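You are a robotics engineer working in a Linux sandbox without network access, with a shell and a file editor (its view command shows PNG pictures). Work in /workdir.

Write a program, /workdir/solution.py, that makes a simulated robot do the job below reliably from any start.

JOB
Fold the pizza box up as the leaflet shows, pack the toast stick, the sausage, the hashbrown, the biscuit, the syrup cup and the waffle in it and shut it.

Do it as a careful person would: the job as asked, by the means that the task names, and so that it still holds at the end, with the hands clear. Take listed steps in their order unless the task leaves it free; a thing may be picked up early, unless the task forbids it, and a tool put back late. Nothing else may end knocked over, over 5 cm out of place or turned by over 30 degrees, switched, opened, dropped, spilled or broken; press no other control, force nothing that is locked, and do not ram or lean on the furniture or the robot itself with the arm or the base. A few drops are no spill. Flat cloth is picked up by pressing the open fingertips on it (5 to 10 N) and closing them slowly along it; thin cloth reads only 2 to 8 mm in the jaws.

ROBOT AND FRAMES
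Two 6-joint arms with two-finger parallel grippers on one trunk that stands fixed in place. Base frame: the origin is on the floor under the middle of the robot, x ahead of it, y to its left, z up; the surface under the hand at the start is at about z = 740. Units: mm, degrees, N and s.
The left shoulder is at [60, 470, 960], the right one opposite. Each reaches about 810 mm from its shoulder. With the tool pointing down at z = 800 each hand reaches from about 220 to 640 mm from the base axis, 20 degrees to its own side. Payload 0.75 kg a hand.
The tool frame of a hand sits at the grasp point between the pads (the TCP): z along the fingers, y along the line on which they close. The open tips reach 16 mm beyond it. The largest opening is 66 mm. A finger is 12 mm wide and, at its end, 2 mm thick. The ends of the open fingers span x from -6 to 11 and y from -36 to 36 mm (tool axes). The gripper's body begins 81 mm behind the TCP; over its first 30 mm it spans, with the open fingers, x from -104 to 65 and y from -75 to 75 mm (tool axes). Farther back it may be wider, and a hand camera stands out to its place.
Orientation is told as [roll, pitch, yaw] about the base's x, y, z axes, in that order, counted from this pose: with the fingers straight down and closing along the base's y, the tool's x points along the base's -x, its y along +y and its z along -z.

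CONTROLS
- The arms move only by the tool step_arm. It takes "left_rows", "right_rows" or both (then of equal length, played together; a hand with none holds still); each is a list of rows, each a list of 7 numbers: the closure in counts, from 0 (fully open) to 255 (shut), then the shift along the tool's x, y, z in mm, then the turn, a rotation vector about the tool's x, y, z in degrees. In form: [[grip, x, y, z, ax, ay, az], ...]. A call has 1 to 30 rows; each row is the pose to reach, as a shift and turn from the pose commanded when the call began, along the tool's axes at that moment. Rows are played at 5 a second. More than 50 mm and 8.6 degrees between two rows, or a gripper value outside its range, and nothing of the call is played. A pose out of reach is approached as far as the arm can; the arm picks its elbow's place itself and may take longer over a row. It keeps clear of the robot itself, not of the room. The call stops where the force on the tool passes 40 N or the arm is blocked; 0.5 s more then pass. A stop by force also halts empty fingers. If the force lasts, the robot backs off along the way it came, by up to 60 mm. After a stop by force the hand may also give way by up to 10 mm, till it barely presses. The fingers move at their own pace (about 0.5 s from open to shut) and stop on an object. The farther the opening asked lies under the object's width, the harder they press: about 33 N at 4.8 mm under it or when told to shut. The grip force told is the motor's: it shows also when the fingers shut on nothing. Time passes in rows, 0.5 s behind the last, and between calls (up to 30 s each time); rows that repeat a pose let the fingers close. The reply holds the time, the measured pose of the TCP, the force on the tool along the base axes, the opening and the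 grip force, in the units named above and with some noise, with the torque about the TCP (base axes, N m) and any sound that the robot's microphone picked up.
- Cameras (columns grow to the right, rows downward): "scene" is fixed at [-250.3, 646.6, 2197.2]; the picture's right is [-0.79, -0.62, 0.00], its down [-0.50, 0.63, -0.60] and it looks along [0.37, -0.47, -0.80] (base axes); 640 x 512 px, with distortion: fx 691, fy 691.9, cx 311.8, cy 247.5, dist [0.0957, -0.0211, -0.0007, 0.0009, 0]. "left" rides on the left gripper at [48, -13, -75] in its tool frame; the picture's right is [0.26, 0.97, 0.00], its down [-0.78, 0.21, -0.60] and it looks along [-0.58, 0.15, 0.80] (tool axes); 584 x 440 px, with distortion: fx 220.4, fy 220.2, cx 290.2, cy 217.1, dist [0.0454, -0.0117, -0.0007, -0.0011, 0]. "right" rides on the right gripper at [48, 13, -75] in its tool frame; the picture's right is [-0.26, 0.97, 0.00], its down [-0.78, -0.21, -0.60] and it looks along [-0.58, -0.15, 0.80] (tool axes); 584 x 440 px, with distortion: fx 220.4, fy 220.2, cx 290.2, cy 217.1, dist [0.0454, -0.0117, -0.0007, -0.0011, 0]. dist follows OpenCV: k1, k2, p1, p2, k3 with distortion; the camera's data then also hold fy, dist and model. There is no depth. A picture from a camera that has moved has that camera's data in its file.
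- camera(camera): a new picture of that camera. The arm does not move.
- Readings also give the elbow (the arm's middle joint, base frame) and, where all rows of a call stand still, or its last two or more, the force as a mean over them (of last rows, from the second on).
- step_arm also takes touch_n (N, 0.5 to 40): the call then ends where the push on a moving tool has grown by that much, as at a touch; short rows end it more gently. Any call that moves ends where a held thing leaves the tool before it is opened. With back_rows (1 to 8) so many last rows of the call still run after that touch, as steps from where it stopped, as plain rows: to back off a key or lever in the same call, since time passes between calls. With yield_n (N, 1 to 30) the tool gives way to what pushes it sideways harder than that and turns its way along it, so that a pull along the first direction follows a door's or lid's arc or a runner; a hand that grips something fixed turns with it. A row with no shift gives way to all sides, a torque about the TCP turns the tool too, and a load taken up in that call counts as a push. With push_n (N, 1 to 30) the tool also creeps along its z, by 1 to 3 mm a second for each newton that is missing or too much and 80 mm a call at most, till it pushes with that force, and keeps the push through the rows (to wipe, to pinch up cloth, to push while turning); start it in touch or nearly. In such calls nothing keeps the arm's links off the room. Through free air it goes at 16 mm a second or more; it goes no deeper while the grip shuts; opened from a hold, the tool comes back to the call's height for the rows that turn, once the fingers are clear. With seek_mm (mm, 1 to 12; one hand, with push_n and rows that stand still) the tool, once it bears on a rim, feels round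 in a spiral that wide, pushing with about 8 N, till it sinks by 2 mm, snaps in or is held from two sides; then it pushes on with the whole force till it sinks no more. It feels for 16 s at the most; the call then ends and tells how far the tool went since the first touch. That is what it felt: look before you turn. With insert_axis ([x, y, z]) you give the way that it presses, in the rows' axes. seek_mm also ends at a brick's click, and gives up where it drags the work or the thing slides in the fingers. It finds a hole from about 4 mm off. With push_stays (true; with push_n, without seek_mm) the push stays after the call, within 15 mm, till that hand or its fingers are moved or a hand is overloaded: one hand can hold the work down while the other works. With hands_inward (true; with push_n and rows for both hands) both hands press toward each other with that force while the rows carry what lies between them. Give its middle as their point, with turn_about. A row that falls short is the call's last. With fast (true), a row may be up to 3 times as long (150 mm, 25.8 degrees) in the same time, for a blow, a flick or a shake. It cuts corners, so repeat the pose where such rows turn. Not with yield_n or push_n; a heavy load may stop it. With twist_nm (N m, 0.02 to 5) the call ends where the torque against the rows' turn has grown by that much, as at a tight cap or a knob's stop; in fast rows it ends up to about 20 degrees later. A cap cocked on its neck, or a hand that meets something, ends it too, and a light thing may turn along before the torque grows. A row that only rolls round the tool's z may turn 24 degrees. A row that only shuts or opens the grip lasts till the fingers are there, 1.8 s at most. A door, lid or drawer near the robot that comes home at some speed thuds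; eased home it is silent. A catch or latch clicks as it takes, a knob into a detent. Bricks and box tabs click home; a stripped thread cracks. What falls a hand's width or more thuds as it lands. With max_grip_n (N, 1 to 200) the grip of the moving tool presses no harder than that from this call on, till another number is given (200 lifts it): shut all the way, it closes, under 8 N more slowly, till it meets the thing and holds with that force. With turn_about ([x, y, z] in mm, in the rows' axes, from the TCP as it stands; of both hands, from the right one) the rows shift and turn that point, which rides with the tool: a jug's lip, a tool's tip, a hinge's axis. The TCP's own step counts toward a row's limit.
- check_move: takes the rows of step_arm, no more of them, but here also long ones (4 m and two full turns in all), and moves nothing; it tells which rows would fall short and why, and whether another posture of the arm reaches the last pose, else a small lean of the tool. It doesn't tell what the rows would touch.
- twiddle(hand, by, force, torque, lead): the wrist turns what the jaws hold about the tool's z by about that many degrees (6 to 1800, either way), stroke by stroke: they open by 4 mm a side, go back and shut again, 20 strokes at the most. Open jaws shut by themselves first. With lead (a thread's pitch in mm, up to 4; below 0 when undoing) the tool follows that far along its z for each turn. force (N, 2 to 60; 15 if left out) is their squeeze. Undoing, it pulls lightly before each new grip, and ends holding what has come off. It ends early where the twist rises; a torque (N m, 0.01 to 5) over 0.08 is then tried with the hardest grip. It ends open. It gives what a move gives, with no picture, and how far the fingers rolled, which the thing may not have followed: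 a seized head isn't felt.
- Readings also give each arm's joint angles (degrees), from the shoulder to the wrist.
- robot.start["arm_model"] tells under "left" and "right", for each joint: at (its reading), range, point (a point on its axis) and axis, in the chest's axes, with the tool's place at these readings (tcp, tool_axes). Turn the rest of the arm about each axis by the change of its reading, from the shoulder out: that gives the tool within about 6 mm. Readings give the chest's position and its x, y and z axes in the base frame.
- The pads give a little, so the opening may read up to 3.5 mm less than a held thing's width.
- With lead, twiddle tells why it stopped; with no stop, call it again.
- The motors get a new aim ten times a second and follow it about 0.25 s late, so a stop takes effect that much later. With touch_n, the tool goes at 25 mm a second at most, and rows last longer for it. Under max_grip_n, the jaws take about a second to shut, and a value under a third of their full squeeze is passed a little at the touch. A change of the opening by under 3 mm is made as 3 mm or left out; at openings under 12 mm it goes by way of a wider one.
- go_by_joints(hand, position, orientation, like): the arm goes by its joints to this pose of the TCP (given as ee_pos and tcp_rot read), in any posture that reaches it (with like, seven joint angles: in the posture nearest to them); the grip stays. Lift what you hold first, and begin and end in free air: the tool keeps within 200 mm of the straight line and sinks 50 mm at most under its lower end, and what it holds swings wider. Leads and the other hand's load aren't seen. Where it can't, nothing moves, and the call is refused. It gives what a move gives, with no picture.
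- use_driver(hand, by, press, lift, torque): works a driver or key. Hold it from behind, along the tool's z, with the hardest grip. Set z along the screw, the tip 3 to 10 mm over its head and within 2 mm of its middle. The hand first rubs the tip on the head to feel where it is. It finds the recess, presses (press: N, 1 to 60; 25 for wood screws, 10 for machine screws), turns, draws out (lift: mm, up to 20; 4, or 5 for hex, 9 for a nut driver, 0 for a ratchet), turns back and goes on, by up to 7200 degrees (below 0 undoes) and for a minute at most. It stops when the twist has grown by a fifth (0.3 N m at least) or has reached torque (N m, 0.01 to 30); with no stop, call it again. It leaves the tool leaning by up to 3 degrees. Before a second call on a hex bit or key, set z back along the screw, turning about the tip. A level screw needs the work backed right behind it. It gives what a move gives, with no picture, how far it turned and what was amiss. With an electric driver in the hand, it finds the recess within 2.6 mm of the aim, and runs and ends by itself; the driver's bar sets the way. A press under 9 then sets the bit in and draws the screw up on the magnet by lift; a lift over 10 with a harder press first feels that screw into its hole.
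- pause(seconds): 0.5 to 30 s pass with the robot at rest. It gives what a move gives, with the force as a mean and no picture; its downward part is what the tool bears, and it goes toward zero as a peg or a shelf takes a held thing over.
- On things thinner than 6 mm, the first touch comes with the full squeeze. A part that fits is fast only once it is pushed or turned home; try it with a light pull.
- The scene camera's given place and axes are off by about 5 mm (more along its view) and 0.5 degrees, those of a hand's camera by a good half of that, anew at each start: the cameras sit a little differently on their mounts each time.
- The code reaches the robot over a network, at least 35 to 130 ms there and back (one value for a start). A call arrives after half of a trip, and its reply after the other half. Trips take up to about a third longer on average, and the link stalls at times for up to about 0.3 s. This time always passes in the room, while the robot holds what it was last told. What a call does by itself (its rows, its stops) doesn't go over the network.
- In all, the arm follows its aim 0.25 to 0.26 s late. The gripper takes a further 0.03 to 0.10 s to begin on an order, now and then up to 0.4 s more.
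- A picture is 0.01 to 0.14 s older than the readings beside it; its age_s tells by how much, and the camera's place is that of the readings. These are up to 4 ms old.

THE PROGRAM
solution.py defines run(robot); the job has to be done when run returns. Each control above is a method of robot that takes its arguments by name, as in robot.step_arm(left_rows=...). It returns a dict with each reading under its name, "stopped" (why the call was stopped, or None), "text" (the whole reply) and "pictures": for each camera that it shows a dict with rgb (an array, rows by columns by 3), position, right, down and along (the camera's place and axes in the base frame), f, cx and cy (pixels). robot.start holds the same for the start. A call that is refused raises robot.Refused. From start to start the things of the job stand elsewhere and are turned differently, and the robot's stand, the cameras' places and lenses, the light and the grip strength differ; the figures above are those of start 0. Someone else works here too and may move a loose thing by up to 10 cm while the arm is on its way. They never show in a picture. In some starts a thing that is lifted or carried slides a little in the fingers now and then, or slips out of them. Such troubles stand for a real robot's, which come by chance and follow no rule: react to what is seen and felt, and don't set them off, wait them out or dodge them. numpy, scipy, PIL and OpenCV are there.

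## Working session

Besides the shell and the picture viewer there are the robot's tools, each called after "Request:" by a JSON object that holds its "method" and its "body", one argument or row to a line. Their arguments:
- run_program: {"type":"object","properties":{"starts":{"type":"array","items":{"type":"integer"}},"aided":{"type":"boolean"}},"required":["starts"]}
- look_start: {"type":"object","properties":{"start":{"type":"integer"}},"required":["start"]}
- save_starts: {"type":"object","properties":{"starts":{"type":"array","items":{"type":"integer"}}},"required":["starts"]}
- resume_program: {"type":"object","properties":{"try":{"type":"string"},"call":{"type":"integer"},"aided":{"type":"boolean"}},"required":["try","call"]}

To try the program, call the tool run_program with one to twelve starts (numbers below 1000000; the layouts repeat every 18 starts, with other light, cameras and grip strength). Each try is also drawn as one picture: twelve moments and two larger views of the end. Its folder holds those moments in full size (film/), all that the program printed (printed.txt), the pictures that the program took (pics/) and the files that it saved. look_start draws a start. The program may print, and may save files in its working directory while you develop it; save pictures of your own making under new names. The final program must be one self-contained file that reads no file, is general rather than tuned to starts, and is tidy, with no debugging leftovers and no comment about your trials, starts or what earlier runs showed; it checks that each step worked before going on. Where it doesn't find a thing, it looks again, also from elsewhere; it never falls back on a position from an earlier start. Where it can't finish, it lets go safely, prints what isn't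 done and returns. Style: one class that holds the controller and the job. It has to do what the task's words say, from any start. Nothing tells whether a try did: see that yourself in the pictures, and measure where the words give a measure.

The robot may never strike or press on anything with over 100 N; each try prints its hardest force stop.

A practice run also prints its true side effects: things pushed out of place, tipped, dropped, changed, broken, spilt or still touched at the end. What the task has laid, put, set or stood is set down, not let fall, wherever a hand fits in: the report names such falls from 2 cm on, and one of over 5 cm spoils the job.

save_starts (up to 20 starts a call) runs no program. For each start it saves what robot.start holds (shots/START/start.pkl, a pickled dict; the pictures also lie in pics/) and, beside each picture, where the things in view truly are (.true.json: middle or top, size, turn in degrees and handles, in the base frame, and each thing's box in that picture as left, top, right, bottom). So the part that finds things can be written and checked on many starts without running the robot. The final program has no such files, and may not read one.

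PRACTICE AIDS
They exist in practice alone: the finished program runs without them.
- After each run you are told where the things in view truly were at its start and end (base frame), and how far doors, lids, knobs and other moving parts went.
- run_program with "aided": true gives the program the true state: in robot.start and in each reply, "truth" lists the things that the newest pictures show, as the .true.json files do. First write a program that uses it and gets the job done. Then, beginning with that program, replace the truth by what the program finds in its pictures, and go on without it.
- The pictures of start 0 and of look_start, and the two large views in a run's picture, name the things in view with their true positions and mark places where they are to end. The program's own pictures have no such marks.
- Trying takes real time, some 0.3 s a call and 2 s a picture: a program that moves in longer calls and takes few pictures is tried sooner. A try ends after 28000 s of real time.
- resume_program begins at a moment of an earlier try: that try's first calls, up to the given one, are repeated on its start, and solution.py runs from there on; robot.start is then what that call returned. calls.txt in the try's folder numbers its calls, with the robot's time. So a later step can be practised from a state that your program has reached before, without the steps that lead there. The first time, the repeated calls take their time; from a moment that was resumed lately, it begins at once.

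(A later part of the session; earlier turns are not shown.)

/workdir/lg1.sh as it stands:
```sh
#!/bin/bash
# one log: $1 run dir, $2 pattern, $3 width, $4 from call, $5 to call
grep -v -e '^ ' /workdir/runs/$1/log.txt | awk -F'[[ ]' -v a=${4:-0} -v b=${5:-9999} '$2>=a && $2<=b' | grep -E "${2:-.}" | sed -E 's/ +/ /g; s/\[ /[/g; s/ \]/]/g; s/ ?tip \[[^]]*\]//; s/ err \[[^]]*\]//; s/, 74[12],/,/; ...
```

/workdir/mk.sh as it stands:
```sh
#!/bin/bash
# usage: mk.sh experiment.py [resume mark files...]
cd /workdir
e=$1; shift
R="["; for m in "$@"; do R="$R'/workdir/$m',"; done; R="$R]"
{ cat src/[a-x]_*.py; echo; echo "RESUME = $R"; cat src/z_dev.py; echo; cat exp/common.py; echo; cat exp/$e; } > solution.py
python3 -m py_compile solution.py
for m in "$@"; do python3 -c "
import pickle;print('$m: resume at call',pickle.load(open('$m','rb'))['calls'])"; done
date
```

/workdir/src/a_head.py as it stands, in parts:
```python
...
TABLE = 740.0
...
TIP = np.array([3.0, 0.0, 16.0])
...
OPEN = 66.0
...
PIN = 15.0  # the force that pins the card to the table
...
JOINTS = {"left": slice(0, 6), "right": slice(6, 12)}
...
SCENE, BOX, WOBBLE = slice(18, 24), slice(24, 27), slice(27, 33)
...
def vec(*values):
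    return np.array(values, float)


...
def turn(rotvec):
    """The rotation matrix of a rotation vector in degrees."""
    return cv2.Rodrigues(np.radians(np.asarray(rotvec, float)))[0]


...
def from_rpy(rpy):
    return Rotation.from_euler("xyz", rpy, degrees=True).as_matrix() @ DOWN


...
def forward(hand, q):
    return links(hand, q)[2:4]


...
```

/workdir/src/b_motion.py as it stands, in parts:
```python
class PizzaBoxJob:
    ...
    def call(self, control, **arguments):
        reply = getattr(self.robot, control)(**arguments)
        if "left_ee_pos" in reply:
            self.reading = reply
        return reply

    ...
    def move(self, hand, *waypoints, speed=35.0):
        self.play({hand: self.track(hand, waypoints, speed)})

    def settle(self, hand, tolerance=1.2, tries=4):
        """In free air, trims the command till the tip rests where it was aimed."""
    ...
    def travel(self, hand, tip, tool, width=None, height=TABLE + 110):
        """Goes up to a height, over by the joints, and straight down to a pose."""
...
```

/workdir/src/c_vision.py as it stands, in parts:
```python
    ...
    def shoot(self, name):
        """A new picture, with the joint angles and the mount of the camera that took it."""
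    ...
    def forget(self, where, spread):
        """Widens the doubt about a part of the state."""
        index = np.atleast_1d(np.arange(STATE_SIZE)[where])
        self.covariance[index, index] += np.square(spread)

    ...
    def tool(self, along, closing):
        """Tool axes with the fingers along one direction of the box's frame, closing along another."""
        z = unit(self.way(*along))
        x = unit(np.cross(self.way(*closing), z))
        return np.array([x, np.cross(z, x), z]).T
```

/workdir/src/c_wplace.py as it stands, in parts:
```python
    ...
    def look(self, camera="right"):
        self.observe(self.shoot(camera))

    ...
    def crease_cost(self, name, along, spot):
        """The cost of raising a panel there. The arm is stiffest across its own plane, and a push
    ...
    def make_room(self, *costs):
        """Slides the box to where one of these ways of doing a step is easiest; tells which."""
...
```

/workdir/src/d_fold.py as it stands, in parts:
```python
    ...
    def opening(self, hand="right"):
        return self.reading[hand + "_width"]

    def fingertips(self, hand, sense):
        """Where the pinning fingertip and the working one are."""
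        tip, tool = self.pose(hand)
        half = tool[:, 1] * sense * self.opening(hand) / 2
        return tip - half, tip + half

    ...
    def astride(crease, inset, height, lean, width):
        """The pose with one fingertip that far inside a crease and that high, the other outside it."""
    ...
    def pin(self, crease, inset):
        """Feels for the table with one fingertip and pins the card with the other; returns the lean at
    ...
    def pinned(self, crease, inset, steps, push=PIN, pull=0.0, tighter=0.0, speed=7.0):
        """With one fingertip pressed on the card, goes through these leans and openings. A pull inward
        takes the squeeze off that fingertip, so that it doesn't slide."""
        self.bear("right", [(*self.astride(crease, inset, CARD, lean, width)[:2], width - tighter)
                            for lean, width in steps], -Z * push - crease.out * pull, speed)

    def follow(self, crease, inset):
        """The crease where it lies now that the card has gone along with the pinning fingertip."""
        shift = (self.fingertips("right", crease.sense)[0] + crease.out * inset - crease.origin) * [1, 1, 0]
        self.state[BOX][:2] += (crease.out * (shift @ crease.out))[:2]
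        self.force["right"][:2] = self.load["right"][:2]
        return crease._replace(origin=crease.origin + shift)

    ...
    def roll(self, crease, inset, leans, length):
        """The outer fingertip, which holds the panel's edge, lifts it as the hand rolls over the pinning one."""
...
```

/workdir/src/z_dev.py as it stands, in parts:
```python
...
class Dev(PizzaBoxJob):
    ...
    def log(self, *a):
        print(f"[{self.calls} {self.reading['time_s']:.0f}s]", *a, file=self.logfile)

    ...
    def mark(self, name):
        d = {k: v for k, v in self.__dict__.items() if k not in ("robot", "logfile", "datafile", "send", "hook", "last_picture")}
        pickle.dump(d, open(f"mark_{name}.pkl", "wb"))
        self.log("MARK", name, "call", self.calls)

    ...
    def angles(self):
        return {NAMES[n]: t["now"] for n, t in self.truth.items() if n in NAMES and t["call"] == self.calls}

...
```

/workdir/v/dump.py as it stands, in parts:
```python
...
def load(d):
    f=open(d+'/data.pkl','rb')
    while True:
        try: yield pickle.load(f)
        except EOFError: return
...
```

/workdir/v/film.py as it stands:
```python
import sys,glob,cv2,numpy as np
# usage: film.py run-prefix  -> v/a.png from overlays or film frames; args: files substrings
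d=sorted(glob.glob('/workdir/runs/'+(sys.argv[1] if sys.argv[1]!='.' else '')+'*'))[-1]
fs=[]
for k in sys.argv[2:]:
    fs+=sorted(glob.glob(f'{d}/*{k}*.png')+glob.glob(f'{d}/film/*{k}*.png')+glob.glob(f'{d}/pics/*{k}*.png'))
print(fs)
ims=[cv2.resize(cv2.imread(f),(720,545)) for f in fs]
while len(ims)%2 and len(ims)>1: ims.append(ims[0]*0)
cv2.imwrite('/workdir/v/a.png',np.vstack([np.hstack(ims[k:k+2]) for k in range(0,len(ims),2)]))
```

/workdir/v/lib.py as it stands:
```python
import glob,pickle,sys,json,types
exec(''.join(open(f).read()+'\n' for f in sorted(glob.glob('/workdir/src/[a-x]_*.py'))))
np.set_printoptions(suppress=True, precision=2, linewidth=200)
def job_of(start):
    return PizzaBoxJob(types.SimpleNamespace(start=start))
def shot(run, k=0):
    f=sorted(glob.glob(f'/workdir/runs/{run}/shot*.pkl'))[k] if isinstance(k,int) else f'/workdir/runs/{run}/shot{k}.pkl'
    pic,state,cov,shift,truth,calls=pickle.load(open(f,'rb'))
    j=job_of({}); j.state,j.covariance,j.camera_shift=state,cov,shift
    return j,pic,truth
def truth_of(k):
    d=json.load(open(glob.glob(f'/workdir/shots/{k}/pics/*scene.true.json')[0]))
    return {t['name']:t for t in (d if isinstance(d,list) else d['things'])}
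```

```bash
cd /workdir; cat > exp/e15.py <<'EOF'
def experiment(j):
    name, length = "far", 53.2
    j.make_room(lambda spot: j.crease_cost("far", 0, spot))
    crease = j.crease(name, 0)
    j.travel("right", *j.astride(crease, 18, 62, 0, OPEN))
    j.look()
    crease = j.crease(name, 0)._replace(tilt=0)
    j.mark("pre")
    def note(label):
        if not j.angles(): j.shoot("right")
        a = j.angles().get(name, np.nan)
        p, w = j.fingertips("right", crease.sense)
        j.log(label, "a %.1f edge_z %.2f work_z %.2f pin_z %.2f" % (a, 53.2 * np.sin(np.radians(a)), w[2] - z0, p[2] - z0), "inset %.1f" % j.inset(crease),
              "w", j.opening(), "gf", j.reading["right_gripper_force"], "F", vec(*j.reading["right_contact_force"]) @ turn(Z * j.state[BOX][2]))
    for G, dl, mode in ((10, 0, "one"), (10, 0, "split"), (10, -0.6, "one"), (10, 0, "wait"), (10, -1.0, "stairs"), (10, 0.5, "split"), (10, 0, "one"), (10, -1.0, "stairs")):
        inset = 9
        j.squeeze = 200.0
        j.move("right", j.astride(crease, inset, 12, -5, OPEN), speed=15)
        j.settle("right")
        level = j.pin(crease, inset) + dl
        z0 = j.fingertips("right", crease.sense)[0][2] - 3
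        inset = j.inset(crease)
        j.squeeze = float(G)
        j.log("VARIANT", G, dl, mode, "level %.1f" % level)
        j.pinned(crease, inset, [(level, length + inset)] * 2, PIN + 2, pull=2, tighter=10, speed=60)
        note("pinch")
        if mode == "wait":
            j.call("pause", seconds=2); note("waited")
        held = j.opening()
        leans = np.r_[np.linspace(level + 0.3, 1, 6), 3, 5.25, 7.5]
        groups = {"one": [leans], "wait": [leans], "split": [leans[:2], leans[2:4], leans[4:6], leans[6:7], leans[7:]],
                  "stairs": [[level + 0.5] * 2, [level + 1] * 2, [level + 1.5] * 2, [level + 2] * 2, np.r_[np.linspace(level + 2.5, 1.5, 3), 3, 5.25, 7.5]]}[mode]
        for leans in groups:
            j.pinned(crease, inset, [(l, held) for l in leans], PIN + 3, pull=2, tighter=10, speed=60)
            note("lean %.1f" % leans[-1])
        j.pinned(crease, inset, [(5, OPEN), (0, OPEN)], 12)
        crease = j.follow(crease, inset)
EOF
./mk.sh e15.py runs/046_start2/mark_near.pkl
```

```text
runs/046_start2/mark_near.pkl: resume at call 51
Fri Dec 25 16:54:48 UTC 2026
```

Request:
{"method": "resume_program", "body": {
  "try": "046_start2",
  "call": 51,
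  "aided": true
}}

```text
start 2: the program ran to its end; ended at 261 s after 90 calls; force stops 0; side effects: go box is still touched; picture: runs/047_start2/film.png
truly, at the start (base frame, mm): pizza box middle [432.0, -237.0, 741.0], turned 166.0 degrees; toast stick middle [558.0, 60.0, 762.0], turned 71.0 degrees; pizza box inside top [432.0, -238.0, 743.0], turned 166.0 degrees; sausage middle [499.0, 72.0, 762.0], turned 66.0 degrees; hashbrown middle [412.0, 68.0, 760.0], turned 157.0 degrees; biscuit middle [444.0, 152.0, 764.0], turned 69.0 degrees; syrup cup middle [323.0, 102.0, 763.0], turned 69.0 degrees; waffle middle [362.0, 183.0, 760.0], turned 72.0 degrees; pizza box right front ear middle [343.0, -83.0, 741.0], turned to -0.0 degrees (shut 90.0, open 0.0); pizza box right side middle [313.0, -207.0, 741.0], turned to 0.0 degrees (shut 90.0, open 0.0); pizza box front wall middle [463.0, -112.0, 741.0], turned to -0.0 degrees (shut 90.0, open 0.0); pizza box wall top middle [470.0, -83.0, 741.0], turned to -0.0 degrees (shut 90.0, open 0.0); pizza box inner wall middle [477.0, -54.0, 741.0], turned to 0.0 degrees (shut 90.0, open 0.0); serving board middle [451.0, 101.0, 746.0], turned 69.0 degrees; pizza box right back ear middle [282.0, -331.0, 741.0], turned to 0.0 degrees (shut 90.0, open 0.0); pizza box left front ear middle [582.0, -142.0, 741.0], turned to -0.0 degrees (shut 90.0, open 0.0)
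truly, at the end (base frame, mm): pizza box middle [450.0, -239.0, 741.0], turned 126.0 degrees; toast stick middle [561.0, 64.0, 762.0], turned 72.0 degrees; pizza box inside top [449.0, -240.0, 743.0], turned 126.0 degrees; sausage middle [501.0, 75.0, 762.0], turned 67.0 degrees; hashbrown middle [414.0, 69.0, 760.0], turned 158.0 degrees; biscuit middle [445.0, 154.0, 764.0], turned 70.0 degrees; syrup cup middle [325.0, 102.0, 763.0], turned 70.0 degrees; waffle middle [363.0, 183.0, 760.0], turned 73.0 degrees; pizza box left side middle [522.0, -339.0, 742.0], turned to 0.1 degrees (shut 90.0, open 0.0); pizza box left front ear middle [625.0, -265.0, 742.0], turned to 0.6 degrees (shut 90.0, open 0.0); pizza box left back ear middle [418.0, -413.0, 742.0], turned to 0.6 degrees (shut 90.0, open 0.0); pizza box front wall middle [554.0, -164.0, 742.0], turned to 0.1 degrees (shut 90.0, open 0.0); pizza box back wall middle [346.0, -314.0, 742.0], turned to 0.1 degrees (shut 90.0, open 0.0); pizza box wall top middle [579.0, -147.0, 742.0], turned to -0.0 degrees (shut 90.0, open 0.0); pizza box inner wall middle [602.0, -130.0, 742.0], turned to -0.0 degrees (shut 90.0, open 0.0); pizza box right side middle [391.0, -157.0, 768.0], turned to 79.2 degrees (shut 90.0, open 0.0)
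truly, parts that move: pizza box right front ear turns from 90 (shut) to 0 (open) degrees: -0 at the start, -0.1 to -0 on the way, -0.1 at the end; pizza box right side turns from 90 (shut) to 0 (open) degrees: 0 at the start, 0 to 134.1 on the way, 79.2 at the end; pizza box front wall turns from 90 (shut) to 0 (open) degrees: -0 at the start, -0 to 0.5 on the way, 0.1 at the end; pizza box wall top turns from 90 (shut) to 0 (open) degrees: -0 at the start, -0 to -0 on the way, -0 at the end; pizza box inner wall turns from 90 (shut) to 0 (open) degrees: 0 at the start, 0 to 0 on the way, -0 at the end; pizza box right back ear turns from 90 (shut) to 0 (open) degrees: 0 at the start, -0.1 to 0 on the way, -0.1 at the end; pizza box left front ear turns from 90 (shut) to 0 (open) degrees: -0 at the start, -0 to 0.6 on the way, 0.6 at the end; pizza box lid flap turns from 90 (shut) to 0 (open) degrees: 0 at the start, 0 to 0 on the way, 0 at the end
```

```bash
cd /workdir; ./lg1.sh $(ls runs | tail -1) . 130
```

```text
51 place [-12. 12. -36.] 30 14 now 82 room 19
57 look right 103/0 d [-4.2 3.3 0.4] 
57 place [0. 0. 0.] 14 14 now 14 room 17
59 look right 95/0 d [-3.3 3.9 0.4] 
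59 MARK pre call 59
65 table 0.05 card 2.82 w 64.8 gf 0.1 F [-0.1 0.3 13.4] (461,-246,-54) near=80
65 VARIANT 10 0 one level -2.0
66 pinch a -0.0 edge_z -0.00 work_z 0.62 pin_z 2.70 inset 7.6 w 61.0 gf 9.5 F [2. 2.2 14.6]
67 lean 7.5 a 10.8 edge_z 9.97 work_z 10.50 pin_z 2.93 inset 8.0 w 60.7 gf 9.8 F [2.4 0.4 16.8]
73 table 0.18 card 2.46 w 65.5 gf 0.0 F [-0.7 -0.3 13.7] (460,-246,-54) near=80
73 VARIANT 10 0 split level -1.7
74 pinch a -0.0 edge_z -0.00 work_z 0.89 pin_z 3.09 inset 9.4 w 61.4 gf 8.7 F [2.4 1.9 19.2]
75 lean -0.9 a 1.0 edge_z 0.93 work_z 1.76 pin_z 3.11 inset 9.5 w 61.4 gf 9.0 F [2.2 -0.2 15.7]
76 lean 0.0 a 2.1 edge_z 1.95 work_z 2.93 pin_z 3.22 inset 9.1 w 61.0 gf 8.9 F [2.7 1.7 16.9]
77 lean 1.0 a 3.2 edge_z 2.97 work_z 3.85 pin_z 3.19 inset 9.1 w 61.0 gf 8.1 F [3. 2.2 17.8]
78 lean 3.0 a 5.2 edge_z 4.82 work_z 5.81 pin_z 3.25 inset 9.3 w 61.0 gf 8.0 F [0.8 -0.6 19.1]
79 lean 7.5 a 10.7 edge_z 9.88 work_z 10.78 pin_z 3.33 inset 9.6 w 60.7 gf 9.4 F [2.4 0.1 17.]
85 table 0.14 card 2.83 w 65.9 gf 0.3 F [-1.4 -1.4 15.5] (459,-246,-54) near=80
85 VARIANT 10 -0.6 one level -2.7
86 pinch a -0.0 edge_z -0.00 work_z -0.10 pin_z 2.72 inset 9.1 w 61.0 gf 9.1 F [2.2 -1.9 16.3]
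87 lean 7.5 a 11.4 edge_z 10.52 work_z 10.18 pin_z 2.66 inset 9.2 w 60.3 gf 8.7 F [1.7 -0.2 17.5]
92 table -0.11 card 2.81 w 65.9 gf 0.0 F [0.4 1.6 16.8] (458,-246,-54) near=80
92 VARIANT 10 0 wait level -2.0
93 pinch a -0.0 edge_z -0.00 work_z 0.47 pin_z 2.82 inset 8.9 w 59.9 gf 7.9 F [2.3 -0.8 16.5]
94 waited a -0.0 edge_z -0.00 work_z 0.42 pin_z 2.88 inset 8.9 w 59.9 gf 8.4 F [1.4 -1. 17.1]
95 lean 7.5 a 10.7 edge_z 9.88 work_z 10.30 pin_z 3.07 inset 8.9 w 59.6 gf 8.9 F [2.4 1.2 17.1]
99 table 0.14 card 2.57 w 65.9 gf 0.2 F [-0.4 1.2 14.8] (457,-245,-54) near=79
99 VARIANT 10 -1.0 stairs level -2.8
100 pinch a 0.0 edge_z 0.00 work_z 0.47 pin_z 3.28 inset 5.6 w 56.6 gf 7.4 F [3.2 -0.4 11.9]
101 lean -2.3 a 0.6 edge_z 0.56 work_z 0.79 pin_z 3.08 inset 5.4 w 55.9 gf 9.5 F [3.6 2.2 17.8]
102 lean -1.8 a 0.9 edge_z 0.84 work_z 0.92 pin_z 2.91 inset 5.4 w 55.9 gf 9.6 F [5. 4.1 18.]
103 lean -1.3 a 1.6 edge_z 1.49 work_z 1.61 pin_z 2.92 inset 5.4 w 55.9 gf 9.6 F [3.9 3.3 15.5]
104 lean -0.8 a 2.2 edge_z 2.04 work_z 2.36 pin_z 3.10 inset 5.5 w 55.9 gf 9.4 F [3.7 2.4 19.5]
105 lean 7.5 a 11.0 edge_z 10.15 work_z 10.33 pin_z 3.22 inset 5.5 w 55.5 gf 8.2 F [2.3 0.6 16.]
111 table 0.00 card 2.69 w 65.5 gf 0.0 F [1.2 2. 16.3] (455,-243,-54) near=79
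111 VARIANT 10 0.5 split level -1.4
112 pinch a 0.1 edge_z 0.09 work_z 1.27 pin_z 2.95 inset 8.4 w 55.1 gf 9.9 F [0.4 -0.8 17.9]
113 lean -0.7 a 1.1 edge_z 1.02 work_z 2.08 pin_z 2.82 inset 8.5 w 55.1 gf 9.2 F [1.3 -0.8 16.2]
114 lean 0.1 a 1.9 edge_z 1.76 work_z 2.77 pin_z 2.83 inset 8.4 w 55.1 gf 9.4 F [1.5 0.2 17.7]
115 lean 1.0 a 2.8 edge_z 2.60 work_z 3.85 pin_z 3.05 inset 8.5 w 55.1 gf 9.2 F [2.4 -1.3 17.]
116 lean 3.0 a 4.9 edge_z 4.54 work_z 5.69 pin_z 3.01 inset 8.4 w 54.8 gf 8.4 F [1.9 1.6 16.1]
117 lean 7.5 a 9.4 edge_z 8.69 work_z 9.77 pin_z 3.03 inset 8.6 w 54.8 gf 8.4 F [2.7 -1.4 18.8]
125 table 0.30 card 2.52 w 65.9 gf 0.0 F [-0.3 1.5 14.7] (453,-242,-54) near=79
125 VARIANT 10 0 one level -1.8
126 pinch a 0.3 edge_z 0.28 work_z 0.53 pin_z 2.70 inset 8.5 w 55.1 gf 9.0 F [-0. -1.7 16.1]
127 lean 7.5 a 10.4 edge_z 9.60 work_z 9.98 pin_z 3.14 inset 8.6 w 54.8 gf 8.3 F [3.3 1.4 14.4]
134 table 0.25 card 2.54 w 65.5 gf 0.0 F [0. -0.1 12.4] (452,-241,-54) near=79
134 VARIANT 10 -1.0 stairs level -2.8
135 pinch a 0.0 edge_z 0.00 work_z 0.08 pin_z 2.92 inset 9.1 w 55.5 gf 6.4 F [1.4 0.6 17.5]
136 lean -2.3 a 0.3 edge_z 0.28 work_z 0.31 pin_z 2.84 inset 8.8 w 55.1 gf 8.4 F [2.9 2.8 17.9]
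137 lean -1.8 a 1.0 edge_z 0.93 work_z 0.85 pin_z 2.80 inset 8.9 w 55.1 gf 8.7 F [2.3 1.6 16.7]
138 lean -1.3 a 1.6 edge_z 1.49 work_z 1.64 pin_z 2.93 inset 8.9 w 55.1 gf 7.9 F [3.2 1.8 16.4]
139 lean -0.8 a 2.0 edge_z 1.86 work_z 1.86 pin_z 2.87 inset 8.9 w 55.1 gf 8.2 F [2.1 1.3 19.9]
140 lean 7.5 a 10.8 edge_z 9.97 work_z 9.82 pin_z 2.98 inset 9.1 w 54.8 gf 10.0 F [2.8 -0.7 18.1]
141 MARK end call 141
```

```bash
cd /workdir; python3 - <<'EOF'
s=open('exp/e15.py').read()
a=s.index("    j.make_room"); b=s.index("    def note")
s=s[:a]+s[b:]
a=s.index("    for G, dl, mode in")
s=s[:a]+'''    for mode in ("roll", "ramp", "const", "roll", "ramp", "roll21", "roll21", "roll21"):
        inset = 9
        j.squeeze = 200.0
        j.travel("right", *j.astride(j.crease(name, 0), 18, 62, 0, OPEN), height=TABLE + 62)
        j.forget(BOX, [5, 5, 2]); j.look()
        if j.angles()[name] > 3: break
        crease = j.crease(name, 0)._replace(tilt=0)
        j.move("right", j.astride(crease, inset, 12, -5, OPEN), speed=15)
        j.settle("right")
        level = j.pin(crease, inset)
        z0 = j.fingertips("right", crease.sense)[0][2] - 3
        inset = j.inset(crease)
        j.squeeze = 10.0
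        j.log("VARIANT", mode, "level %.1f" % level)
        j.pinned(crease, inset, [(level, length + inset)] * 2, PIN + 2, pull=2, tighter=10, speed=60)
        note("pinch")
        held = j.opening()
        leans = np.r_[np.linspace(level + 0.3, 1, 6), 3, 5.25, 7.5, 9.75]
        if mode == "roll":
            j.roll(crease, inset, leans, length)
        elif mode == "roll21":
            j.roll(crease, inset, np.r_[np.linspace(level + 0.3, 1, 6), np.linspace(3, 21, 9)], length)
        else:
            j.pinned(crease, inset, [(l, held - 0.25 * k * (mode == "ramp")) for k, l in enumerate(leans)], PIN + 3, pull=2, tighter=10, speed=60)
        note("end")
        j.pinned(crease, inset, [(5, OPEN), (0, OPEN)], 12)
        crease = j.follow(crease, inset)
        j.move("right", j.astride(crease, inset, 10, 0, OPEN), speed=8)
'''
open('exp/e15.py','w').write(s)
EOF
./mk.sh e15.py runs/047_start2/mark_pre.pkl
```

```text
runs/047_start2/mark_pre.pkl: resume at call 59
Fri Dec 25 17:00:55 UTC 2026
```

Request:
{"method": "resume_program", "body": {
  "try": "047_start2",
  "call": 59,
  "aided": true
}}

```text
start 2: the program ran to its end; ended at 293 s after 99 calls; force stops 0; side effects: none; picture: runs/048_start2/film.png
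truly, at the start (base frame, mm): pizza box middle [432.0, -237.0, 741.0], turned 166.0 degrees; toast stick middle [558.0, 60.0, 762.0], turned 71.0 degrees; pizza box inside top [432.0, -238.0, 743.0], turned 166.0 degrees; sausage middle [499.0, 72.0, 762.0], turned 66.0 degrees; hashbrown middle [412.0, 68.0, 760.0], turned 157.0 degrees; biscuit middle [444.0, 152.0, 764.0], turned 69.0 degrees; syrup cup middle [323.0, 102.0, 763.0], turned 69.0 degrees; waffle middle [362.0, 183.0, 760.0], turned 72.0 degrees; pizza box right front ear middle [343.0, -83.0, 741.0], turned to -0.0 degrees (shut 90.0, open 0.0); pizza box right side middle [313.0, -207.0, 741.0], turned to 0.0 degrees (shut 90.0, open 0.0); pizza box front wall middle [463.0, -112.0, 741.0], turned to -0.0 degrees (shut 90.0, open 0.0); pizza box wall top middle [470.0, -83.0, 741.0], turned to -0.0 degrees (shut 90.0, open 0.0); pizza box inner wall middle [477.0, -54.0, 741.0], turned to 0.0 degrees (shut 90.0, open 0.0); serving board middle [451.0, 101.0, 746.0], turned 69.0 degrees; pizza box right back ear middle [282.0, -331.0, 741.0], turned to 0.0 degrees (shut 90.0, open 0.0); pizza box left front ear middle [582.0, -142.0, 741.0], turned to -0.0 degrees (shut 90.0, open 0.0)
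truly, at the end (base frame, mm): pizza box middle [457.0, -250.0, 742.0], turned 125.0 degrees; toast stick middle [561.0, 64.0, 762.0], turned 72.0 degrees; pizza box inside top [455.0, -251.0, 743.0], turned 125.0 degrees; sausage middle [501.0, 75.0, 762.0], turned 67.0 degrees; hashbrown middle [414.0, 69.0, 760.0], turned 158.0 degrees; biscuit middle [445.0, 154.0, 764.0], turned 70.0 degrees; syrup cup middle [325.0, 102.0, 763.0], turned 70.0 degrees; waffle middle [363.0, 183.0, 760.0], turned 73.0 degrees; pizza box left side middle [527.0, -351.0, 742.0], turned to 0.1 degrees (shut 90.0, open 0.0); pizza box left front ear middle [632.0, -278.0, 742.0], turned to 0.2 degrees (shut 90.0, open 0.0); pizza box left back ear middle [423.0, -424.0, 742.0], turned to 0.3 degrees (shut 90.0, open 0.0); pizza box front wall middle [562.0, -176.0, 742.0], turned to 0.0 degrees (shut 90.0, open 0.0); pizza box back wall middle [352.0, -323.0, 742.0], turned to -0.0 degrees (shut 90.0, open 0.0); pizza box wall top middle [586.0, -159.0, 742.0], turned to -0.0 degrees (shut 90.0, open 0.0); pizza box inner wall middle [610.0, -142.0, 742.0], turned to -0.0 degrees (shut 90.0, open 0.0); pizza box right side middle [399.0, -167.0, 768.0], turned to 79.3 degrees (shut 90.0, open 0.0)
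truly, parts that move: pizza box right front ear turns from 90 (shut) to 0 (open) degrees: -0 at the start, -0.1 to -0 on the way, -0.1 at the end; pizza box right side turns from 90 (shut) to 0 (open) degrees: 0 at the start, 0 to 89.4 on the way, 79.3 at the end; pizza box front wall turns from 90 (shut) to 0 (open) degrees: -0 at the start, -0 to 0.5 on the way, 0 at the end; pizza box wall top turns from 90 (shut) to 0 (open) degrees: -0 at the start, -0 to -0 on the way, -0 at the end; pizza box inner wall turns from 90 (shut) to 0 (open) degrees: 0 at the start, 0 to 0 on the way, -0 at the end; pizza box right back ear turns from 90 (shut) to 0 (open) degrees: 0 at the start, 0 to 0 on the way, 0 at the end; pizza box left front ear turns from 90 (shut) to 0 (open) degrees: -0 at the start, -0 to 0.2 on the way, 0.2 at the end; pizza box back wall turns from 90 (shut) to 0 (open) degrees: 0 at the start, -0.1 to 0.3 on the way, -0 at the end
```

```bash
cd /workdir; ./lg1.sh $(ls runs | tail -1) 'VAR|pinch|end|Trace|NOTE' 130
```

```text
68 VARIANT roll level -2.1
69 pinch a -0.0 edge_z -0.00 work_z 1.22 pin_z 3.21 inset 8.4 w 61.8 gf 9.0 F [2.4 -0.8 13.]
70 end a 13.0 edge_z 11.97 work_z 13.04 pin_z 3.24 inset 8.6 w 61.0 gf 9.3 F [2.5 1.1 18.9]
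81 VARIANT ramp level -1.9
82 pinch a -0.0 edge_z -0.00 work_z 1.15 pin_z 3.16 inset 9.0 w 62.5 gf 9.0 F [2.6 0.8 15.1]
83 end a 13.4 edge_z 12.33 work_z 13.58 pin_z 3.37 inset 9.5 w 62.2 gf 9.3 F [2.5 1.9 15.1]
95 VARIANT const level -2.1
96 pinch a -0.0 edge_z -0.00 work_z 0.21 pin_z 2.66 inset 9.0 w 62.5 gf 8.8 F [1.8 -0.1 16.7]
97 end a 13.7 edge_z 12.60 work_z 12.88 pin_z 2.99 inset 9.6 w 62.2 gf 8.5 F [3.4 0.5 16.9]
106 VARIANT roll level -1.9
107 pinch a -0.0 edge_z -0.00 work_z 0.75 pin_z 3.18 inset 8.7 w 62.2 gf 9.9 F [3.3 0.3 18.1]
108 end a 13.6 edge_z 12.51 work_z 13.36 pin_z 3.58 inset 8.7 w 61.4 gf 7.7 F [2.5 1.6 14.8]
116 VARIANT ramp level -2.2
117 pinch a -0.0 edge_z -0.00 work_z 0.51 pin_z 2.87 inset 9.7 w 63.3 gf 9.3 F [2.6 -0. 16.8]
118 end a 13.7 edge_z 12.60 work_z 13.13 pin_z 3.07 inset 9.6 w 62.5 gf 9.3 F [2. -1.5 15.8]
130 VARIANT roll21 level -1.9
131 pinch a -0.0 edge_z -0.00 work_z 0.44 pin_z 2.95 inset 8.0 w 61.8 gf 8.9 F [0.3 -1.1 16.]
133 end a 0.1 edge_z 0.09 work_z 20.57 pin_z 3.20 inset 7.7 w 50.0 gf 0.2 F [0.7 -0.2 17.7]
141 VARIANT roll21 level -1.6
142 pinch a 0.0 edge_z 0.00 work_z 1.37 pin_z 3.23 inset 7.8 w 61.4 gf 9.3 F [1.7 1.6 18.7]
144 end a 0.1 edge_z 0.09 work_z 20.67 pin_z 3.58 inset 7.6 w 49.2 gf 0.1 F [0.5 -2. 18.5]
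153 VARIANT roll21 level -1.7
154 pinch a 0.0 edge_z 0.00 work_z 0.67 pin_z 3.04 inset 7.4 w 61.0 gf 8.6 F [2.3 0.6 18.4]
156 end a 0.1 edge_z 0.09 work_z 20.80 pin_z 3.70 inset 6.8 w 49.2 gf 0.1 F [-0.8 -0.8 14.8]
158 MARK end call 158
```

```bash
cd /workdir; python3 - <<'EOF'
import pickle,numpy as np
np.set_printoptions(suppress=True,precision=2,linewidth=200)
f=open('runs/048_start2/data.pkl','rb'); D=[]
while True:
    try: D.append(pickle.load(f))
    except EOFError: break
for i,d in enumerate(D):
    rows=np.array(d[1]['right_rows'])
    if d[1]['max_grip_n']==10 and rows[0,0]>30 and (i>58 or 36<i<50):
        print(i,d[0]['time_s'],d[0]['right_width'],d[0]['right_gripper_force']); print(rows[:,[0,1,2,3,4,5]].T)
    if i>66: break
EOF
```

```text
43 206.7 62.2 9.9
[[53.75 53.75 53.75 53.75]
 [ 0.6  -0.43 -0.43 -0.43]
 [ 4.04  7.58  7.58  7.58]
 [ 7.16  3.26  3.26  3.26]
 [-2.41 -2.18 -2.18 -2.18]
 [ 0.67  0.32  0.32  0.32]]
44 209.8 61.4 7.7
[[ 53.33  53.33  53.32  53.32  53.32  53.32  53.37  53.49  53.66  53.9   53.9   53.9 ]
 [ -1.25  -1.19  -1.14  -1.09  -1.04  -0.99  -0.96  -0.96  -0.97  -1.    -1.    -0.21]
 [  0.44   0.65   0.87   1.08   1.3    1.52   2.32   3.26   4.23   5.24   5.24   4.45]
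 [ -6.02  -6.2   -6.37  -6.54  -6.73  -6.92  -7.92  -9.03 -10.11 -11.17 -11.17  -6.22]
 [  0.71   1.22   1.73   2.23   2.74   3.25   5.2    7.4    9.61  11.81  11.81  11.53]
 [ -0.62  -0.61  -0.61  -0.6   -0.59  -0.58  -0.59  -0.61  -0.64  -0.67  -0.67  -0.08]]
65 245.0 61.8 8.9
[[55.31 55.31 55.31 55.31]
 [-0.55 -1.5  -1.5  -1.5 ]
 [ 3.36  6.9   6.9   6.9 ]
 [ 5.18  1.32  1.32  1.32]
 [-2.34 -2.11 -2.11 -2.11]
 [ 0.42  0.07  0.07  0.07]]
66 248.8 50.0 0.0
[[ 54.88  54.87  54.87  54.86  54.86  54.87  54.92  55.02  55.19  55.41  55.69  56.03  56.42  56.87  56.87  56.87]
 [ -0.18  -0.14  -0.1   -0.07  -0.03   0.     0.02   0.01  -0.01  -0.06  -0.14  -0.24  -0.36   1.36   1.36   0.28]
 [  0.96   1.16   1.37   1.58   1.79   2.     2.78   3.69   4.64   5.62   6.64   7.7    8.8    9.8    9.8    8.94]
 [ -4.17  -4.38  -4.59  -4.79  -5.01  -5.24  -6.26  -7.39  -8.5   -9.58 -10.63 -11.65 -12.64 -13.64 -13.64  -8.8 ]
 [  0.61   1.13   1.64   2.16   2.67   3.19   5.14   7.35   9.56  11.78  14.    16.22  18.44  20.71  20.71  20.46]
 [ -0.37  -0.37  -0.37  -0.36  -0.36  -0.36  -0.38  -0.4   -0.43  -0.47  -0.52  -0.58  -0.65  -0.19  -0.19  -0.1 ]]
67 250.1 50.0 0.2
[[57.38 57.38 57.38]
 [ 2.39  2.39  0.12]
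 [ 1.48  1.48  1.22]
 [-2.71 -2.71 -0.82]
 [ 2.39  2.39  2.2 ]
 [ 0.24  0.24 -0.01]]
```

```bash
cd /workdir; sed -n '/def pinch/,/def reaching/p' src_old3/d_fold.py | head -70; for k in 2 8 12; do ./lg1.sh 044_start$k 'rolled 2|rolled 1|pinch' 110 | head -12; done
```

```text
24 pinch 61.9 inset 8.1 w 60.7 gf 8.5 F [-2.9 -0.9 14.9] (432,-236,-14) 
25 rolled 22 59.3 inset 7.9 w 51.8 gf 0.1 F [0.6 4.2 13.4] (432,-236,-14) near=4
38 pinch 61.0 inset 7.2 w 59.6 gf 8.4 F [-1.9 0.3 11.5] (432,-237,-14) near=3
39 rolled 22 58.3 inset 7.7 w 58.1 gf 7.1 F [-2.2 0.1 17.9] (432,-237,-14) near=30
41 pinch 61.0 inset 6.6 w 58.8 gf 5.2 F [-2.4 -2.4 17.] (431,-237,-14) near=9
46 pinch 60.8 inset 14.6 w 57.7 gf 5.4 F [-2. -2. 16.1] (431,-237,-14) near=29
98 pinch 62.8 inset 8.5 w 63.3 gf 7.3 F [2.4 0.5 11.7] (477,-275,-51) near=81
99 rolled 22 62.5 inset 9.2 w 52.5 gf 0.1 F [1.2 -0.2 14.6] (477,-274,-52) near=81
111 pinch 61.8 inset 6.1 w 59.6 gf 6.8 F [3.7 1.3 11.6] (477,-274,-52) near=81
112 rolled 22 58.0 inset 7.7 w 47.7 gf 0.2 F [-0.7 -2.3 15.9] (476,-274,-52) near=81 NBE=-1
126 pinch 62.8 inset 9.2 w 62.5 gf 9.3 F [2.1 -1.8 15.] (475,-273,-52) near=81
127 rolled 22 61.3 inset 9.7 w 51.4 gf 0.0 F [0.1 0.7 13.6] (475,-273,-52) near=81
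21 pinch 63.4 inset 10.1 w 61.4 gf 5.4 F [2.1 -0.6 11.2] (347,-325,14) 
22 rolled 22 59.5 inset 12.4 w 50.0 gf 0.1 F [-2.7 -1.8 21.] (345,-326,14) far=5
33 pinch 63.5 inset 10.1 w 62.5 gf 8.4 F [3.8 0.9 9.8] (344,-326,14) far=3
34 rolled 22 60.9 inset 11.7 w 60.3 gf 6.0 F [1.9 0.6 20.3] (342,-327,14) far=32
36 pinch 63.5 inset 7.2 w 59.9 gf 4.1 F [3.3 0.2 11.8] (344,-326,14) far=10
41 pinch 62.9 inset 14.0 w 53.6 gf 3.8 F [1.5 -1.5 12.7] (337,-328,14) far=28
42 pinch 52.6 inset 13.7 w 48.8 gf 4.9 F [7.8 -0.7 10.6] (337,-328,14) far=29
69 pinch 62.5 inset 5.8 w 58.5 gf 5.9 F [-3.2 -0.1 12.2] (387,-327,-22) 
70 rolled 22 56.4 inset 6.0 w 57.0 gf 5.7 F [-4.3 -2.1 18.3] (388,-327,-22) near=27 far=64
72 pinch 62.5 inset 8.6 w 57.4 gf 6.9 F [0.5 -0.4 11.6] (388,-327,-22) near=8
80 pinch 61.5 inset 15.5 w 54.0 gf 0.1 F [-0.4 -1.1 14.8] (391,-329,-22) near=28
32 pinch 63.3 inset 9.6 w 62.9 gf 7.3 F [6.5 0.7 12.4] (366,-204,6) 
33 rolled 22 61.6 inset 10.5 w 60.1 gf 7.4 F [3.3 1.6 16.3] (364,-205,6) far=29
35 pinch 63.3 inset 9.3 w 61.1 gf 5.8 F [6.2 1.8 15.7] (364,-205,6) far=9
41 pinch 63.6 inset 16.6 w 56.1 gf 4.4 F [0.8 0.8 13.8] (359,-207,5) far=29
68 pinch 63.4 inset 6.9 w 59.5 gf 9.3 F [-3. -0.2 14.8] (472,-247,-48) far=82
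69 rolled 22 57.2 inset 7.2 w 58.0 gf 7.9 F [-2.2 -2.3 16.5] (472,-247,-48) near=28 far=82
71 pinch 63.4 inset 10.3 w 58.9 gf 5.2 F [-0.9 0. 12.1] (472,-247,-48) near=8 far=82
78 pinch 61.4 inset 16.0 w 54.6 gf 0.9 F [1. -0.6 15.7] (474,-250,-48) near=27 far=82
104 pinch 61.6 inset 8.0 w 52.1 gf 0.1 F [0.4 -0.5 13.4] (474,-252,-48) near=65 far=82
105 pinch 51.1 inset 7.3 w 40.9 gf 0.7 F [-1.3 -0.4 15.3] (474,-252,-48) near=65 far=82
106 pinch 39.9 inset 7.4 w 30.1 gf 0.0 F [-2.1 -0.8 15.6] (474,-251,-48) near=65 far=82
107 pinch 29.1 inset 7.1 w 19.5 gf 0.7 F [-0.2 -0.4 17.7] (474,-251,-48) near=71 far=82
```

```bash
cd /workdir; python3 - <<'EOF'
s=open('exp/e15.py').read()
a=s.index("    for mode in")
s=s[:a]+'''    for G in (5, 7, 10, 14):
        inset = 9
        j.squeeze = 200.0
        j.travel("right", *j.astride(j.crease(name, 0), 18, 62, 0, OPEN), height=TABLE + 62)
        j.forget(BOX, [5, 5, 2]); j.look()
        if j.angles()[name] > 5: break
        crease = j.crease(name, 0)._replace(tilt=0)
        j.move("right", j.astride(crease, inset, 12, -5, OPEN), speed=15)
        j.settle("right")
        level = j.pin(crease, inset)
        z0 = j.fingertips("right", crease.sense)[0][2] - 3
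        inset = j.inset(crease)
        j.squeeze = float(G)
        j.log("VARIANT", G, "level %.1f" % level)
        j.pinned(crease, inset, [(level, length + inset)] * 2, PIN + 2, pull=2, tighter=10, speed=60)
        note("pinch")
        held = j.opening()
        for leans in [np.r_[np.linspace(level + 0.3, 1, 6), 3, 5]] + [[l - 0.75, l] for l in np.arange(6.5, 22, 1.5)]:
            j.pinned(crease, inset, [(l, held) for l in leans], PIN + 3, pull=2, tighter=10, speed=60)
            note("lean %.1f" % leans[-1])
            if j.opening() < held - 7: break
        j.pinned(crease, inset, [(leans[-1] - 2, OPEN), (0, OPEN)], 12)
        crease = j.follow(crease, inset)
        j.move("right", j.astride(crease, inset, 10, 0, OPEN), speed=8)
'''
open('exp/e15.py','w').write(s)
EOF
./mk.sh e15.py runs/047_start2/mark_pre.pkl
```

```text
runs/047_start2/mark_pre.pkl: resume at call 59
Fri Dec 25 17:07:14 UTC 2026
```

Request:
{"method": "resume_program", "body": {
  "try": "047_start2",
  "call": 59,
  "aided": true
}}

```text
start 2: the program ran to its end; ended at 225 s after 59 calls; force stops 0; side effects: none; picture: runs/049_start2/film.png
truly, at the start (base frame, mm): pizza box middle [432.0, -237.0, 741.0], turned 166.0 degrees; toast stick middle [558.0, 60.0, 762.0], turned 71.0 degrees; pizza box inside top [432.0, -238.0, 743.0], turned 166.0 degrees; sausage middle [499.0, 72.0, 762.0], turned 66.0 degrees; hashbrown middle [412.0, 68.0, 760.0], turned 157.0 degrees; biscuit middle [444.0, 152.0, 764.0], turned 69.0 degrees; syrup cup middle [323.0, 102.0, 763.0], turned 69.0 degrees; waffle middle [362.0, 183.0, 760.0], turned 72.0 degrees; pizza box right front ear middle [343.0, -83.0, 741.0], turned to -0.0 degrees (shut 90.0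, open 0.0); pizza box right side middle [313.0, -207.0, 741.0], turned to 0.0 degrees (shut 90.0, open 0.0); pizza box front wall middle [463.0, -112.0, 741.0], turned to -0.0 degrees (shut 90.0, open 0.0); pizza box wall top middle [470.0, -83.0, 741.0], turned to -0.0 degrees (shut 90.0, open 0.0); pizza box inner wall middle [477.0, -54.0, 741.0], turned to 0.0 degrees (shut 90.0, open 0.0); serving board middle [451.0, 101.0, 746.0], turned 69.0 degrees; pizza box right back ear middle [282.0, -331.0, 741.0], turned to 0.0 degrees (shut 90.0, open 0.0); pizza box left front ear middle [582.0, -142.0, 741.0], turned to -0.0 degrees (shut 90.0, open 0.0)
truly, at the end (base frame, mm): pizza box middle [452.0, -242.0, 741.0], turned 126.0 degrees; toast stick middle [561.0, 64.0, 762.0], turned 72.0 degrees; pizza box inside top [450.0, -243.0, 743.0], turned 126.0 degrees; sausage middle [501.0, 75.0, 762.0], turned 67.0 degrees; hashbrown middle [414.0, 69.0, 760.0], turned 158.0 degrees; biscuit middle [445.0, 154.0, 764.0], turned 70.0 degrees; syrup cup middle [325.0, 102.0, 763.0], turned 70.0 degrees; waffle middle [363.0, 183.0, 760.0], turned 73.0 degrees; pizza box left side middle [524.0, -341.0, 742.0], turned to 0.4 degrees (shut 90.0, open 0.0); pizza box left front ear middle [627.0, -266.0, 742.0], turned to 0.2 degrees (shut 90.0, open 0.0); pizza box left back ear middle [421.0, -416.0, 742.0], turned to 0.3 degrees (shut 90.0, open 0.0); pizza box front wall middle [555.0, -166.0, 742.0], turned to 0.3 degrees (shut 90.0, open 0.0); pizza box back wall middle [348.0, -317.0, 742.0], turned to 0.0 degrees (shut 90.0, open 0.0); pizza box wall top middle [579.0, -148.0, 742.0], turned to -0.0 degrees (shut 90.0, open 0.0); pizza box inner wall middle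 [603.0, -131.0, 742.0], turned to -0.0 degrees (shut 90.0, open 0.0); pizza box right side middle [392.0, -159.0, 768.0], turned to 79.2 degrees (shut 90.0, open 0.0)
truly, parts that move: pizza box right front ear turns from 90 (shut) to 0 (open) degrees: -0 at the start, -0 to -0 on the way, -0 at the end; pizza box right side turns from 90 (shut) to 0 (open) degrees: 0 at the start, 0 to 79.7 on the way, 79.2 at the end; pizza box front wall turns from 90 (shut) to 0 (open) degrees: -0 at the start, -0 to 0.4 on the way, 0.3 at the end; pizza box wall top turns from 90 (shut) to 0 (open) degrees: -0 at the start, -0 to -0 on the way, -0 at the end; pizza box inner wall turns from 90 (shut) to 0 (open) degrees: 0 at the start, 0 to 0 on the way, -0 at the end; pizza box right back ear turns from 90 (shut) to 0 (open) degrees: 0 at the start, 0 to 0 on the way, 0 at the end; pizza box left front ear turns from 90 (shut) to 0 (open) degrees: -0 at the start, -0 to 0.2 on the way, 0.2 at the end; pizza box left side turns from 90 (shut) to 0 (open) degrees: 0.1 at the start, 0 to 13.2 on the way, 0.4 at the end
```

```bash
cd /workdir; ./lg1.sh $(ls runs | tail -1) 'VAR|pinch|lean|Trace|NOTE' 130
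```

```text
68 VARIANT 5 level -1.7
69 pinch a 0.0 edge_z 0.00 work_z 1.11 pin_z 2.90 inset 8.6 w 62.2 gf 7.2 F [3.1 1.2 15.5]
70 lean 5.0 a 7.6 edge_z 7.04 work_z 8.39 pin_z 3.33 inset 8.8 w 61.8 gf 6.0 F [2.6 0.6 18.1]
71 lean 6.5 a 9.2 edge_z 8.51 work_z 9.69 pin_z 3.15 inset 8.9 w 61.8 gf 5.6 F [2.7 0.5 18.5]
72 lean 8.0 a 0.0 edge_z 0.00 work_z 11.17 pin_z 3.18 inset 8.8 w 59.2 gf 0.0 F [2. 0.2 19.7]
73 lean 9.5 a 0.1 edge_z 0.09 work_z 11.16 pin_z 3.13 inset 8.4 w 51.1 gf 0.0 F [0.8 -1.5 18.2]
83 VARIANT 7 level -2.0
84 pinch a -0.0 edge_z -0.00 work_z 0.59 pin_z 2.82 inset 9.0 w 62.5 gf 8.8 F [2.5 0.4 13.5]
85 lean 5.0 a 7.9 edge_z 7.31 work_z 7.76 pin_z 2.75 inset 9.4 w 62.5 gf 8.0 F [2.2 1.3 18.5]
86 lean 6.5 a 9.8 edge_z 9.06 work_z 9.45 pin_z 2.74 inset 9.2 w 62.2 gf 7.6 F [2.2 0.5 17.5]
87 lean 8.0 a 11.5 edge_z 10.61 work_z 11.30 pin_z 3.01 inset 9.3 w 62.2 gf 7.0 F [2.3 -0.9 19.9]
88 lean 9.5 a 13.2 edge_z 12.15 work_z 12.86 pin_z 2.97 inset 9.5 w 62.2 gf 6.7 F [4.4 1.6 15.9]
89 lean 11.0 a 0.0 edge_z 0.00 work_z 12.59 pin_z 3.22 inset 8.7 w 51.8 gf 0.0 F [0.5 -1.6 16.7]
97 VARIANT 10 level -1.9
98 pinch a -0.0 edge_z -0.00 work_z 0.81 pin_z 2.83 inset 9.4 w 62.9 gf 9.2 F [1.7 -0.9 17.1]
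99 lean 5.0 a 7.8 edge_z 7.22 work_z 8.14 pin_z 3.01 inset 9.9 w 62.5 gf 8.6 F [2.3 1.8 15.1]
100 lean 6.5 a 9.4 edge_z 8.69 work_z 9.39 pin_z 2.88 inset 10.0 w 62.5 gf 7.7 F [2.2 -0.4 19.]
101 lean 8.0 a 11.2 edge_z 10.33 work_z 10.94 pin_z 2.86 inset 9.8 w 62.2 gf 9.4 F [2.9 0.6 17.1]
102 lean 9.5 a 13.0 edge_z 11.97 work_z 12.70 pin_z 2.80 inset 10.1 w 62.2 gf 9.9 F [3. 2.4 17.7]
103 lean 11.0 a 0.0 edge_z 0.00 work_z 12.32 pin_z 3.15 inset 9.3 w 51.1 gf 0.0 F [0.5 0.1 17.1]
111 VARIANT 14 level -1.7
112 pinch a -0.0 edge_z -0.00 work_z 1.24 pin_z 3.12 inset 8.0 w 61.8 gf 11.5 F [2.5 -0.8 17.1]
113 lean 5.0 a 7.5 edge_z 6.94 work_z 7.73 pin_z 2.98 inset 7.0 w 59.2 gf 11.7 F [2.2 0.3 16.6]
114 lean 6.5 a 9.6 edge_z 8.87 work_z 9.88 pin_z 3.29 inset 7.1 w 59.2 gf 12.9 F [3.1 2.2 18.1]
115 lean 8.0 a 11.1 edge_z 10.24 work_z 11.32 pin_z 3.38 inset 6.9 w 58.8 gf 12.6 F [3.2 2.2 18.8]
116 lean 9.5 a 0.0 edge_z 0.00 work_z 11.46 pin_z 3.40 inset 4.8 w 50.7 gf 0.0 F [0.1 -2.7 17.1]
```

```bash
cd /workdir; cat > v/rows.py <<'EOF'
import pickle,sys,numpy as np
exec(open('/workdir/src/a_head.py').read())
np.set_printoptions(suppress=True,precision=1,linewidth=200)
run,t0,t1=sys.argv[1],float(sys.argv[2]),float(sys.argv[3]); h=sys.argv[4] if len(sys.argv)>4 else 'right'
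f=open(f'/workdir/runs/{run}/data.pkl','rb')
while True:
    try: d=pickle.load(f)
    except EOFError: break
    r=d[0]
    if t0<=r['time_s']<=t1 and h+'_rows' in d[1]:
        rows=np.array(d[1][h+'_rows']); tool=from_rpy(r[h+'_tcp_rot']); tip=vec(*r[h+'_ee_pos'])+tool@TIP
        p,R=d[2][h]; w=rows[:,1:4]@R.T+p-R@TIP+np.array([R@turn(a)@TIP for a in rows[:,4:]])
        print(r['time_s'],'read',tip,'aim',forward(h,d[3][h]-d[6][JOINTS[h]])[0],'F',r[h+'_contact_force'],'ask',d[4][h],'w',r[h+'_width'],'\n    cmd z',w[:,2])
EOF
grep -E "^\[(7[2-7]) " runs/046_start12/log.txt | cut -c1-60; python3 v/rows.py 046_start12 140 152; python3 v/rows.py 046_start2 200 206
python3 -c "
import pickle
for k in (2,8,12): m=pickle.load(open(f'runs/046_start{k}/mark_end.pkl','rb')); print(m['trim']['right'].round(2), m['state'][6:12].round(2))"
```

```text
[72 145s] look right 157/0 d [-8.4  2.1  0.2] far=28~1/30
[72 145s] place [24. 36.  0.] 56 42 now 69 room 19
[76 153s] NOTE ['stopped in row 3 (right hand): the force on
[77 154s] RETRY fold_easiest the arm stopped short: stopped 
140.5 read [ 370.4 -126.6  833.2] aim [ 371.3 -127.2  834.5] F [0.3, 0.1, -1.1] ask [0. 0. 0.] w 60.5 
    cmd z [792.6 805.7 818.8 831.9 845.  845.  842.3]
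144.9 read [ 368.4 -276.9  949.3] aim [ 368.8 -276.9  950.7] F [1.0, 2.1, -0.4] ask [0. 0. 0.] w 66.0 
    cmd z [865.3 873.2 880.3 886.7 892.4 897.7 902.6 907.4 912.2 917.3 922.9 929.1 936.2 944.3 953.6 964.2 957.5 957.5 957.5]
148.8 read [ 349.1 -284.4  753.2] aim [ 350.3 -284.9  752.8] F [-1.3, -0.9, 0.1] ask [0. 0. 0.] w 66.0 
    cmd z [916.  882.5 850.6 826.3 802.  777.6 753.3 753.3 758.6]
150.8 read [ 349.9 -285.   742.7] aim [ 350.2 -284.8  742.7] F [-0.1, -0.8, 3.7] ask [ -0.  -0. -10.] w 66.0 
    cmd z [749.  744.5 748.5 746.  743.5 743.5 743.5]
152.0 read [ 350.  -285.1  742.5] aim [ 350.2 -284.8  742.7] F [-2.3, -0.3, 10.6] ask [  0.   0. -15.] w 66.0 
    cmd z [741. 741. 741.]
202.4 read [ 521.7 -335.9  751.8] aim [ 525.9 -339.1  754.5] F [0.2, -0.5, 16.3] ask [ -0.5   1.6 -22.4] w 51.4 
    cmd z [736.7 736.9 737.2 737.4 737.6 737.9 739.  740.3 741.5 742.8 744.  745.2 746.5 747.8 747.8 742.9]
203.6 read [ 521.6 -335.5  752.7] aim [ 525.7 -338.5  755.9] F [0.3, -1.4, 16.2] ask [ -0.5   1.6 -23.8] w 51.4 
    cmd z [746.1 746.1 742.8]
204.5 read [ 523.6 -338.6  754.7] aim [ 521.6 -335.5  757.5] F [-1.0, -0.1, -1.2] ask [0. 0. 0.] w 58.8 
    cmd z [774.5 774.5 768.5]
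[ 0.   -0.04  0.02  0.05  0.21  0.12] [-0.04 -0.57  1.02  1.23 -0.68 -0.71]
[ 0.   -0.23  0.18  0.    0.    0.  ] [ 0.73  0.    0.1  -2.27  0.31  3.25]
[ 0.05  0.    0.11  0.   -0.13  0.  ] [-0.07 -0.32  0.55  0.66  1.24  0.3 ]
```

```bash
cd /workdir; python3 v/film.py 046_start8 ov_0061 ov_0063; cat v/t10.py | head -30
```

```text
['/workdir/runs/046_start8/ov_0061_look.png', '/workdir/runs/046_start8/ov_0063_look.png']
exec(open('/workdir/v/lib.py').read())
import time
def seen(self,p,fit): print('   ',fit.right,fit.wrong,fit.state[BOX],{n:(round(fit.state[FOLD[n]]),round(fit.covariance[FOLD[n],FOLD[n]]**.5)) for n in CREASES if self.covariance[FOLD[n],FOLD[n]]>20})
PizzaBoxJob.seen=seen
for run,k,names in (('044_start2','0145',['far']),('044_start12','0090',['near']),('044_start12','0138',['near front ear']),('044_start12','0147',['near front ear']),('044_start12','0167',['far front ear']),('044_start8','0091',['near']),('044_start8','0099',['near']),('044_start8','0029',['far']),('044_start8','0093',[])):
    j,p,t=shot(run,k); print(run,k,t['pizza box']['centre'],{n[10:]:a['now'] for n,a in t.items() if abs(a.get('now',0))>3})
    for n in names: j.disturb(n,j.state[FOLD[n]])
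    t0=time.time()
    try: j.observe(p)
    except Failed as e: print('    FAILED')
    print('    %.1fs'%(time.time()-t0))
```

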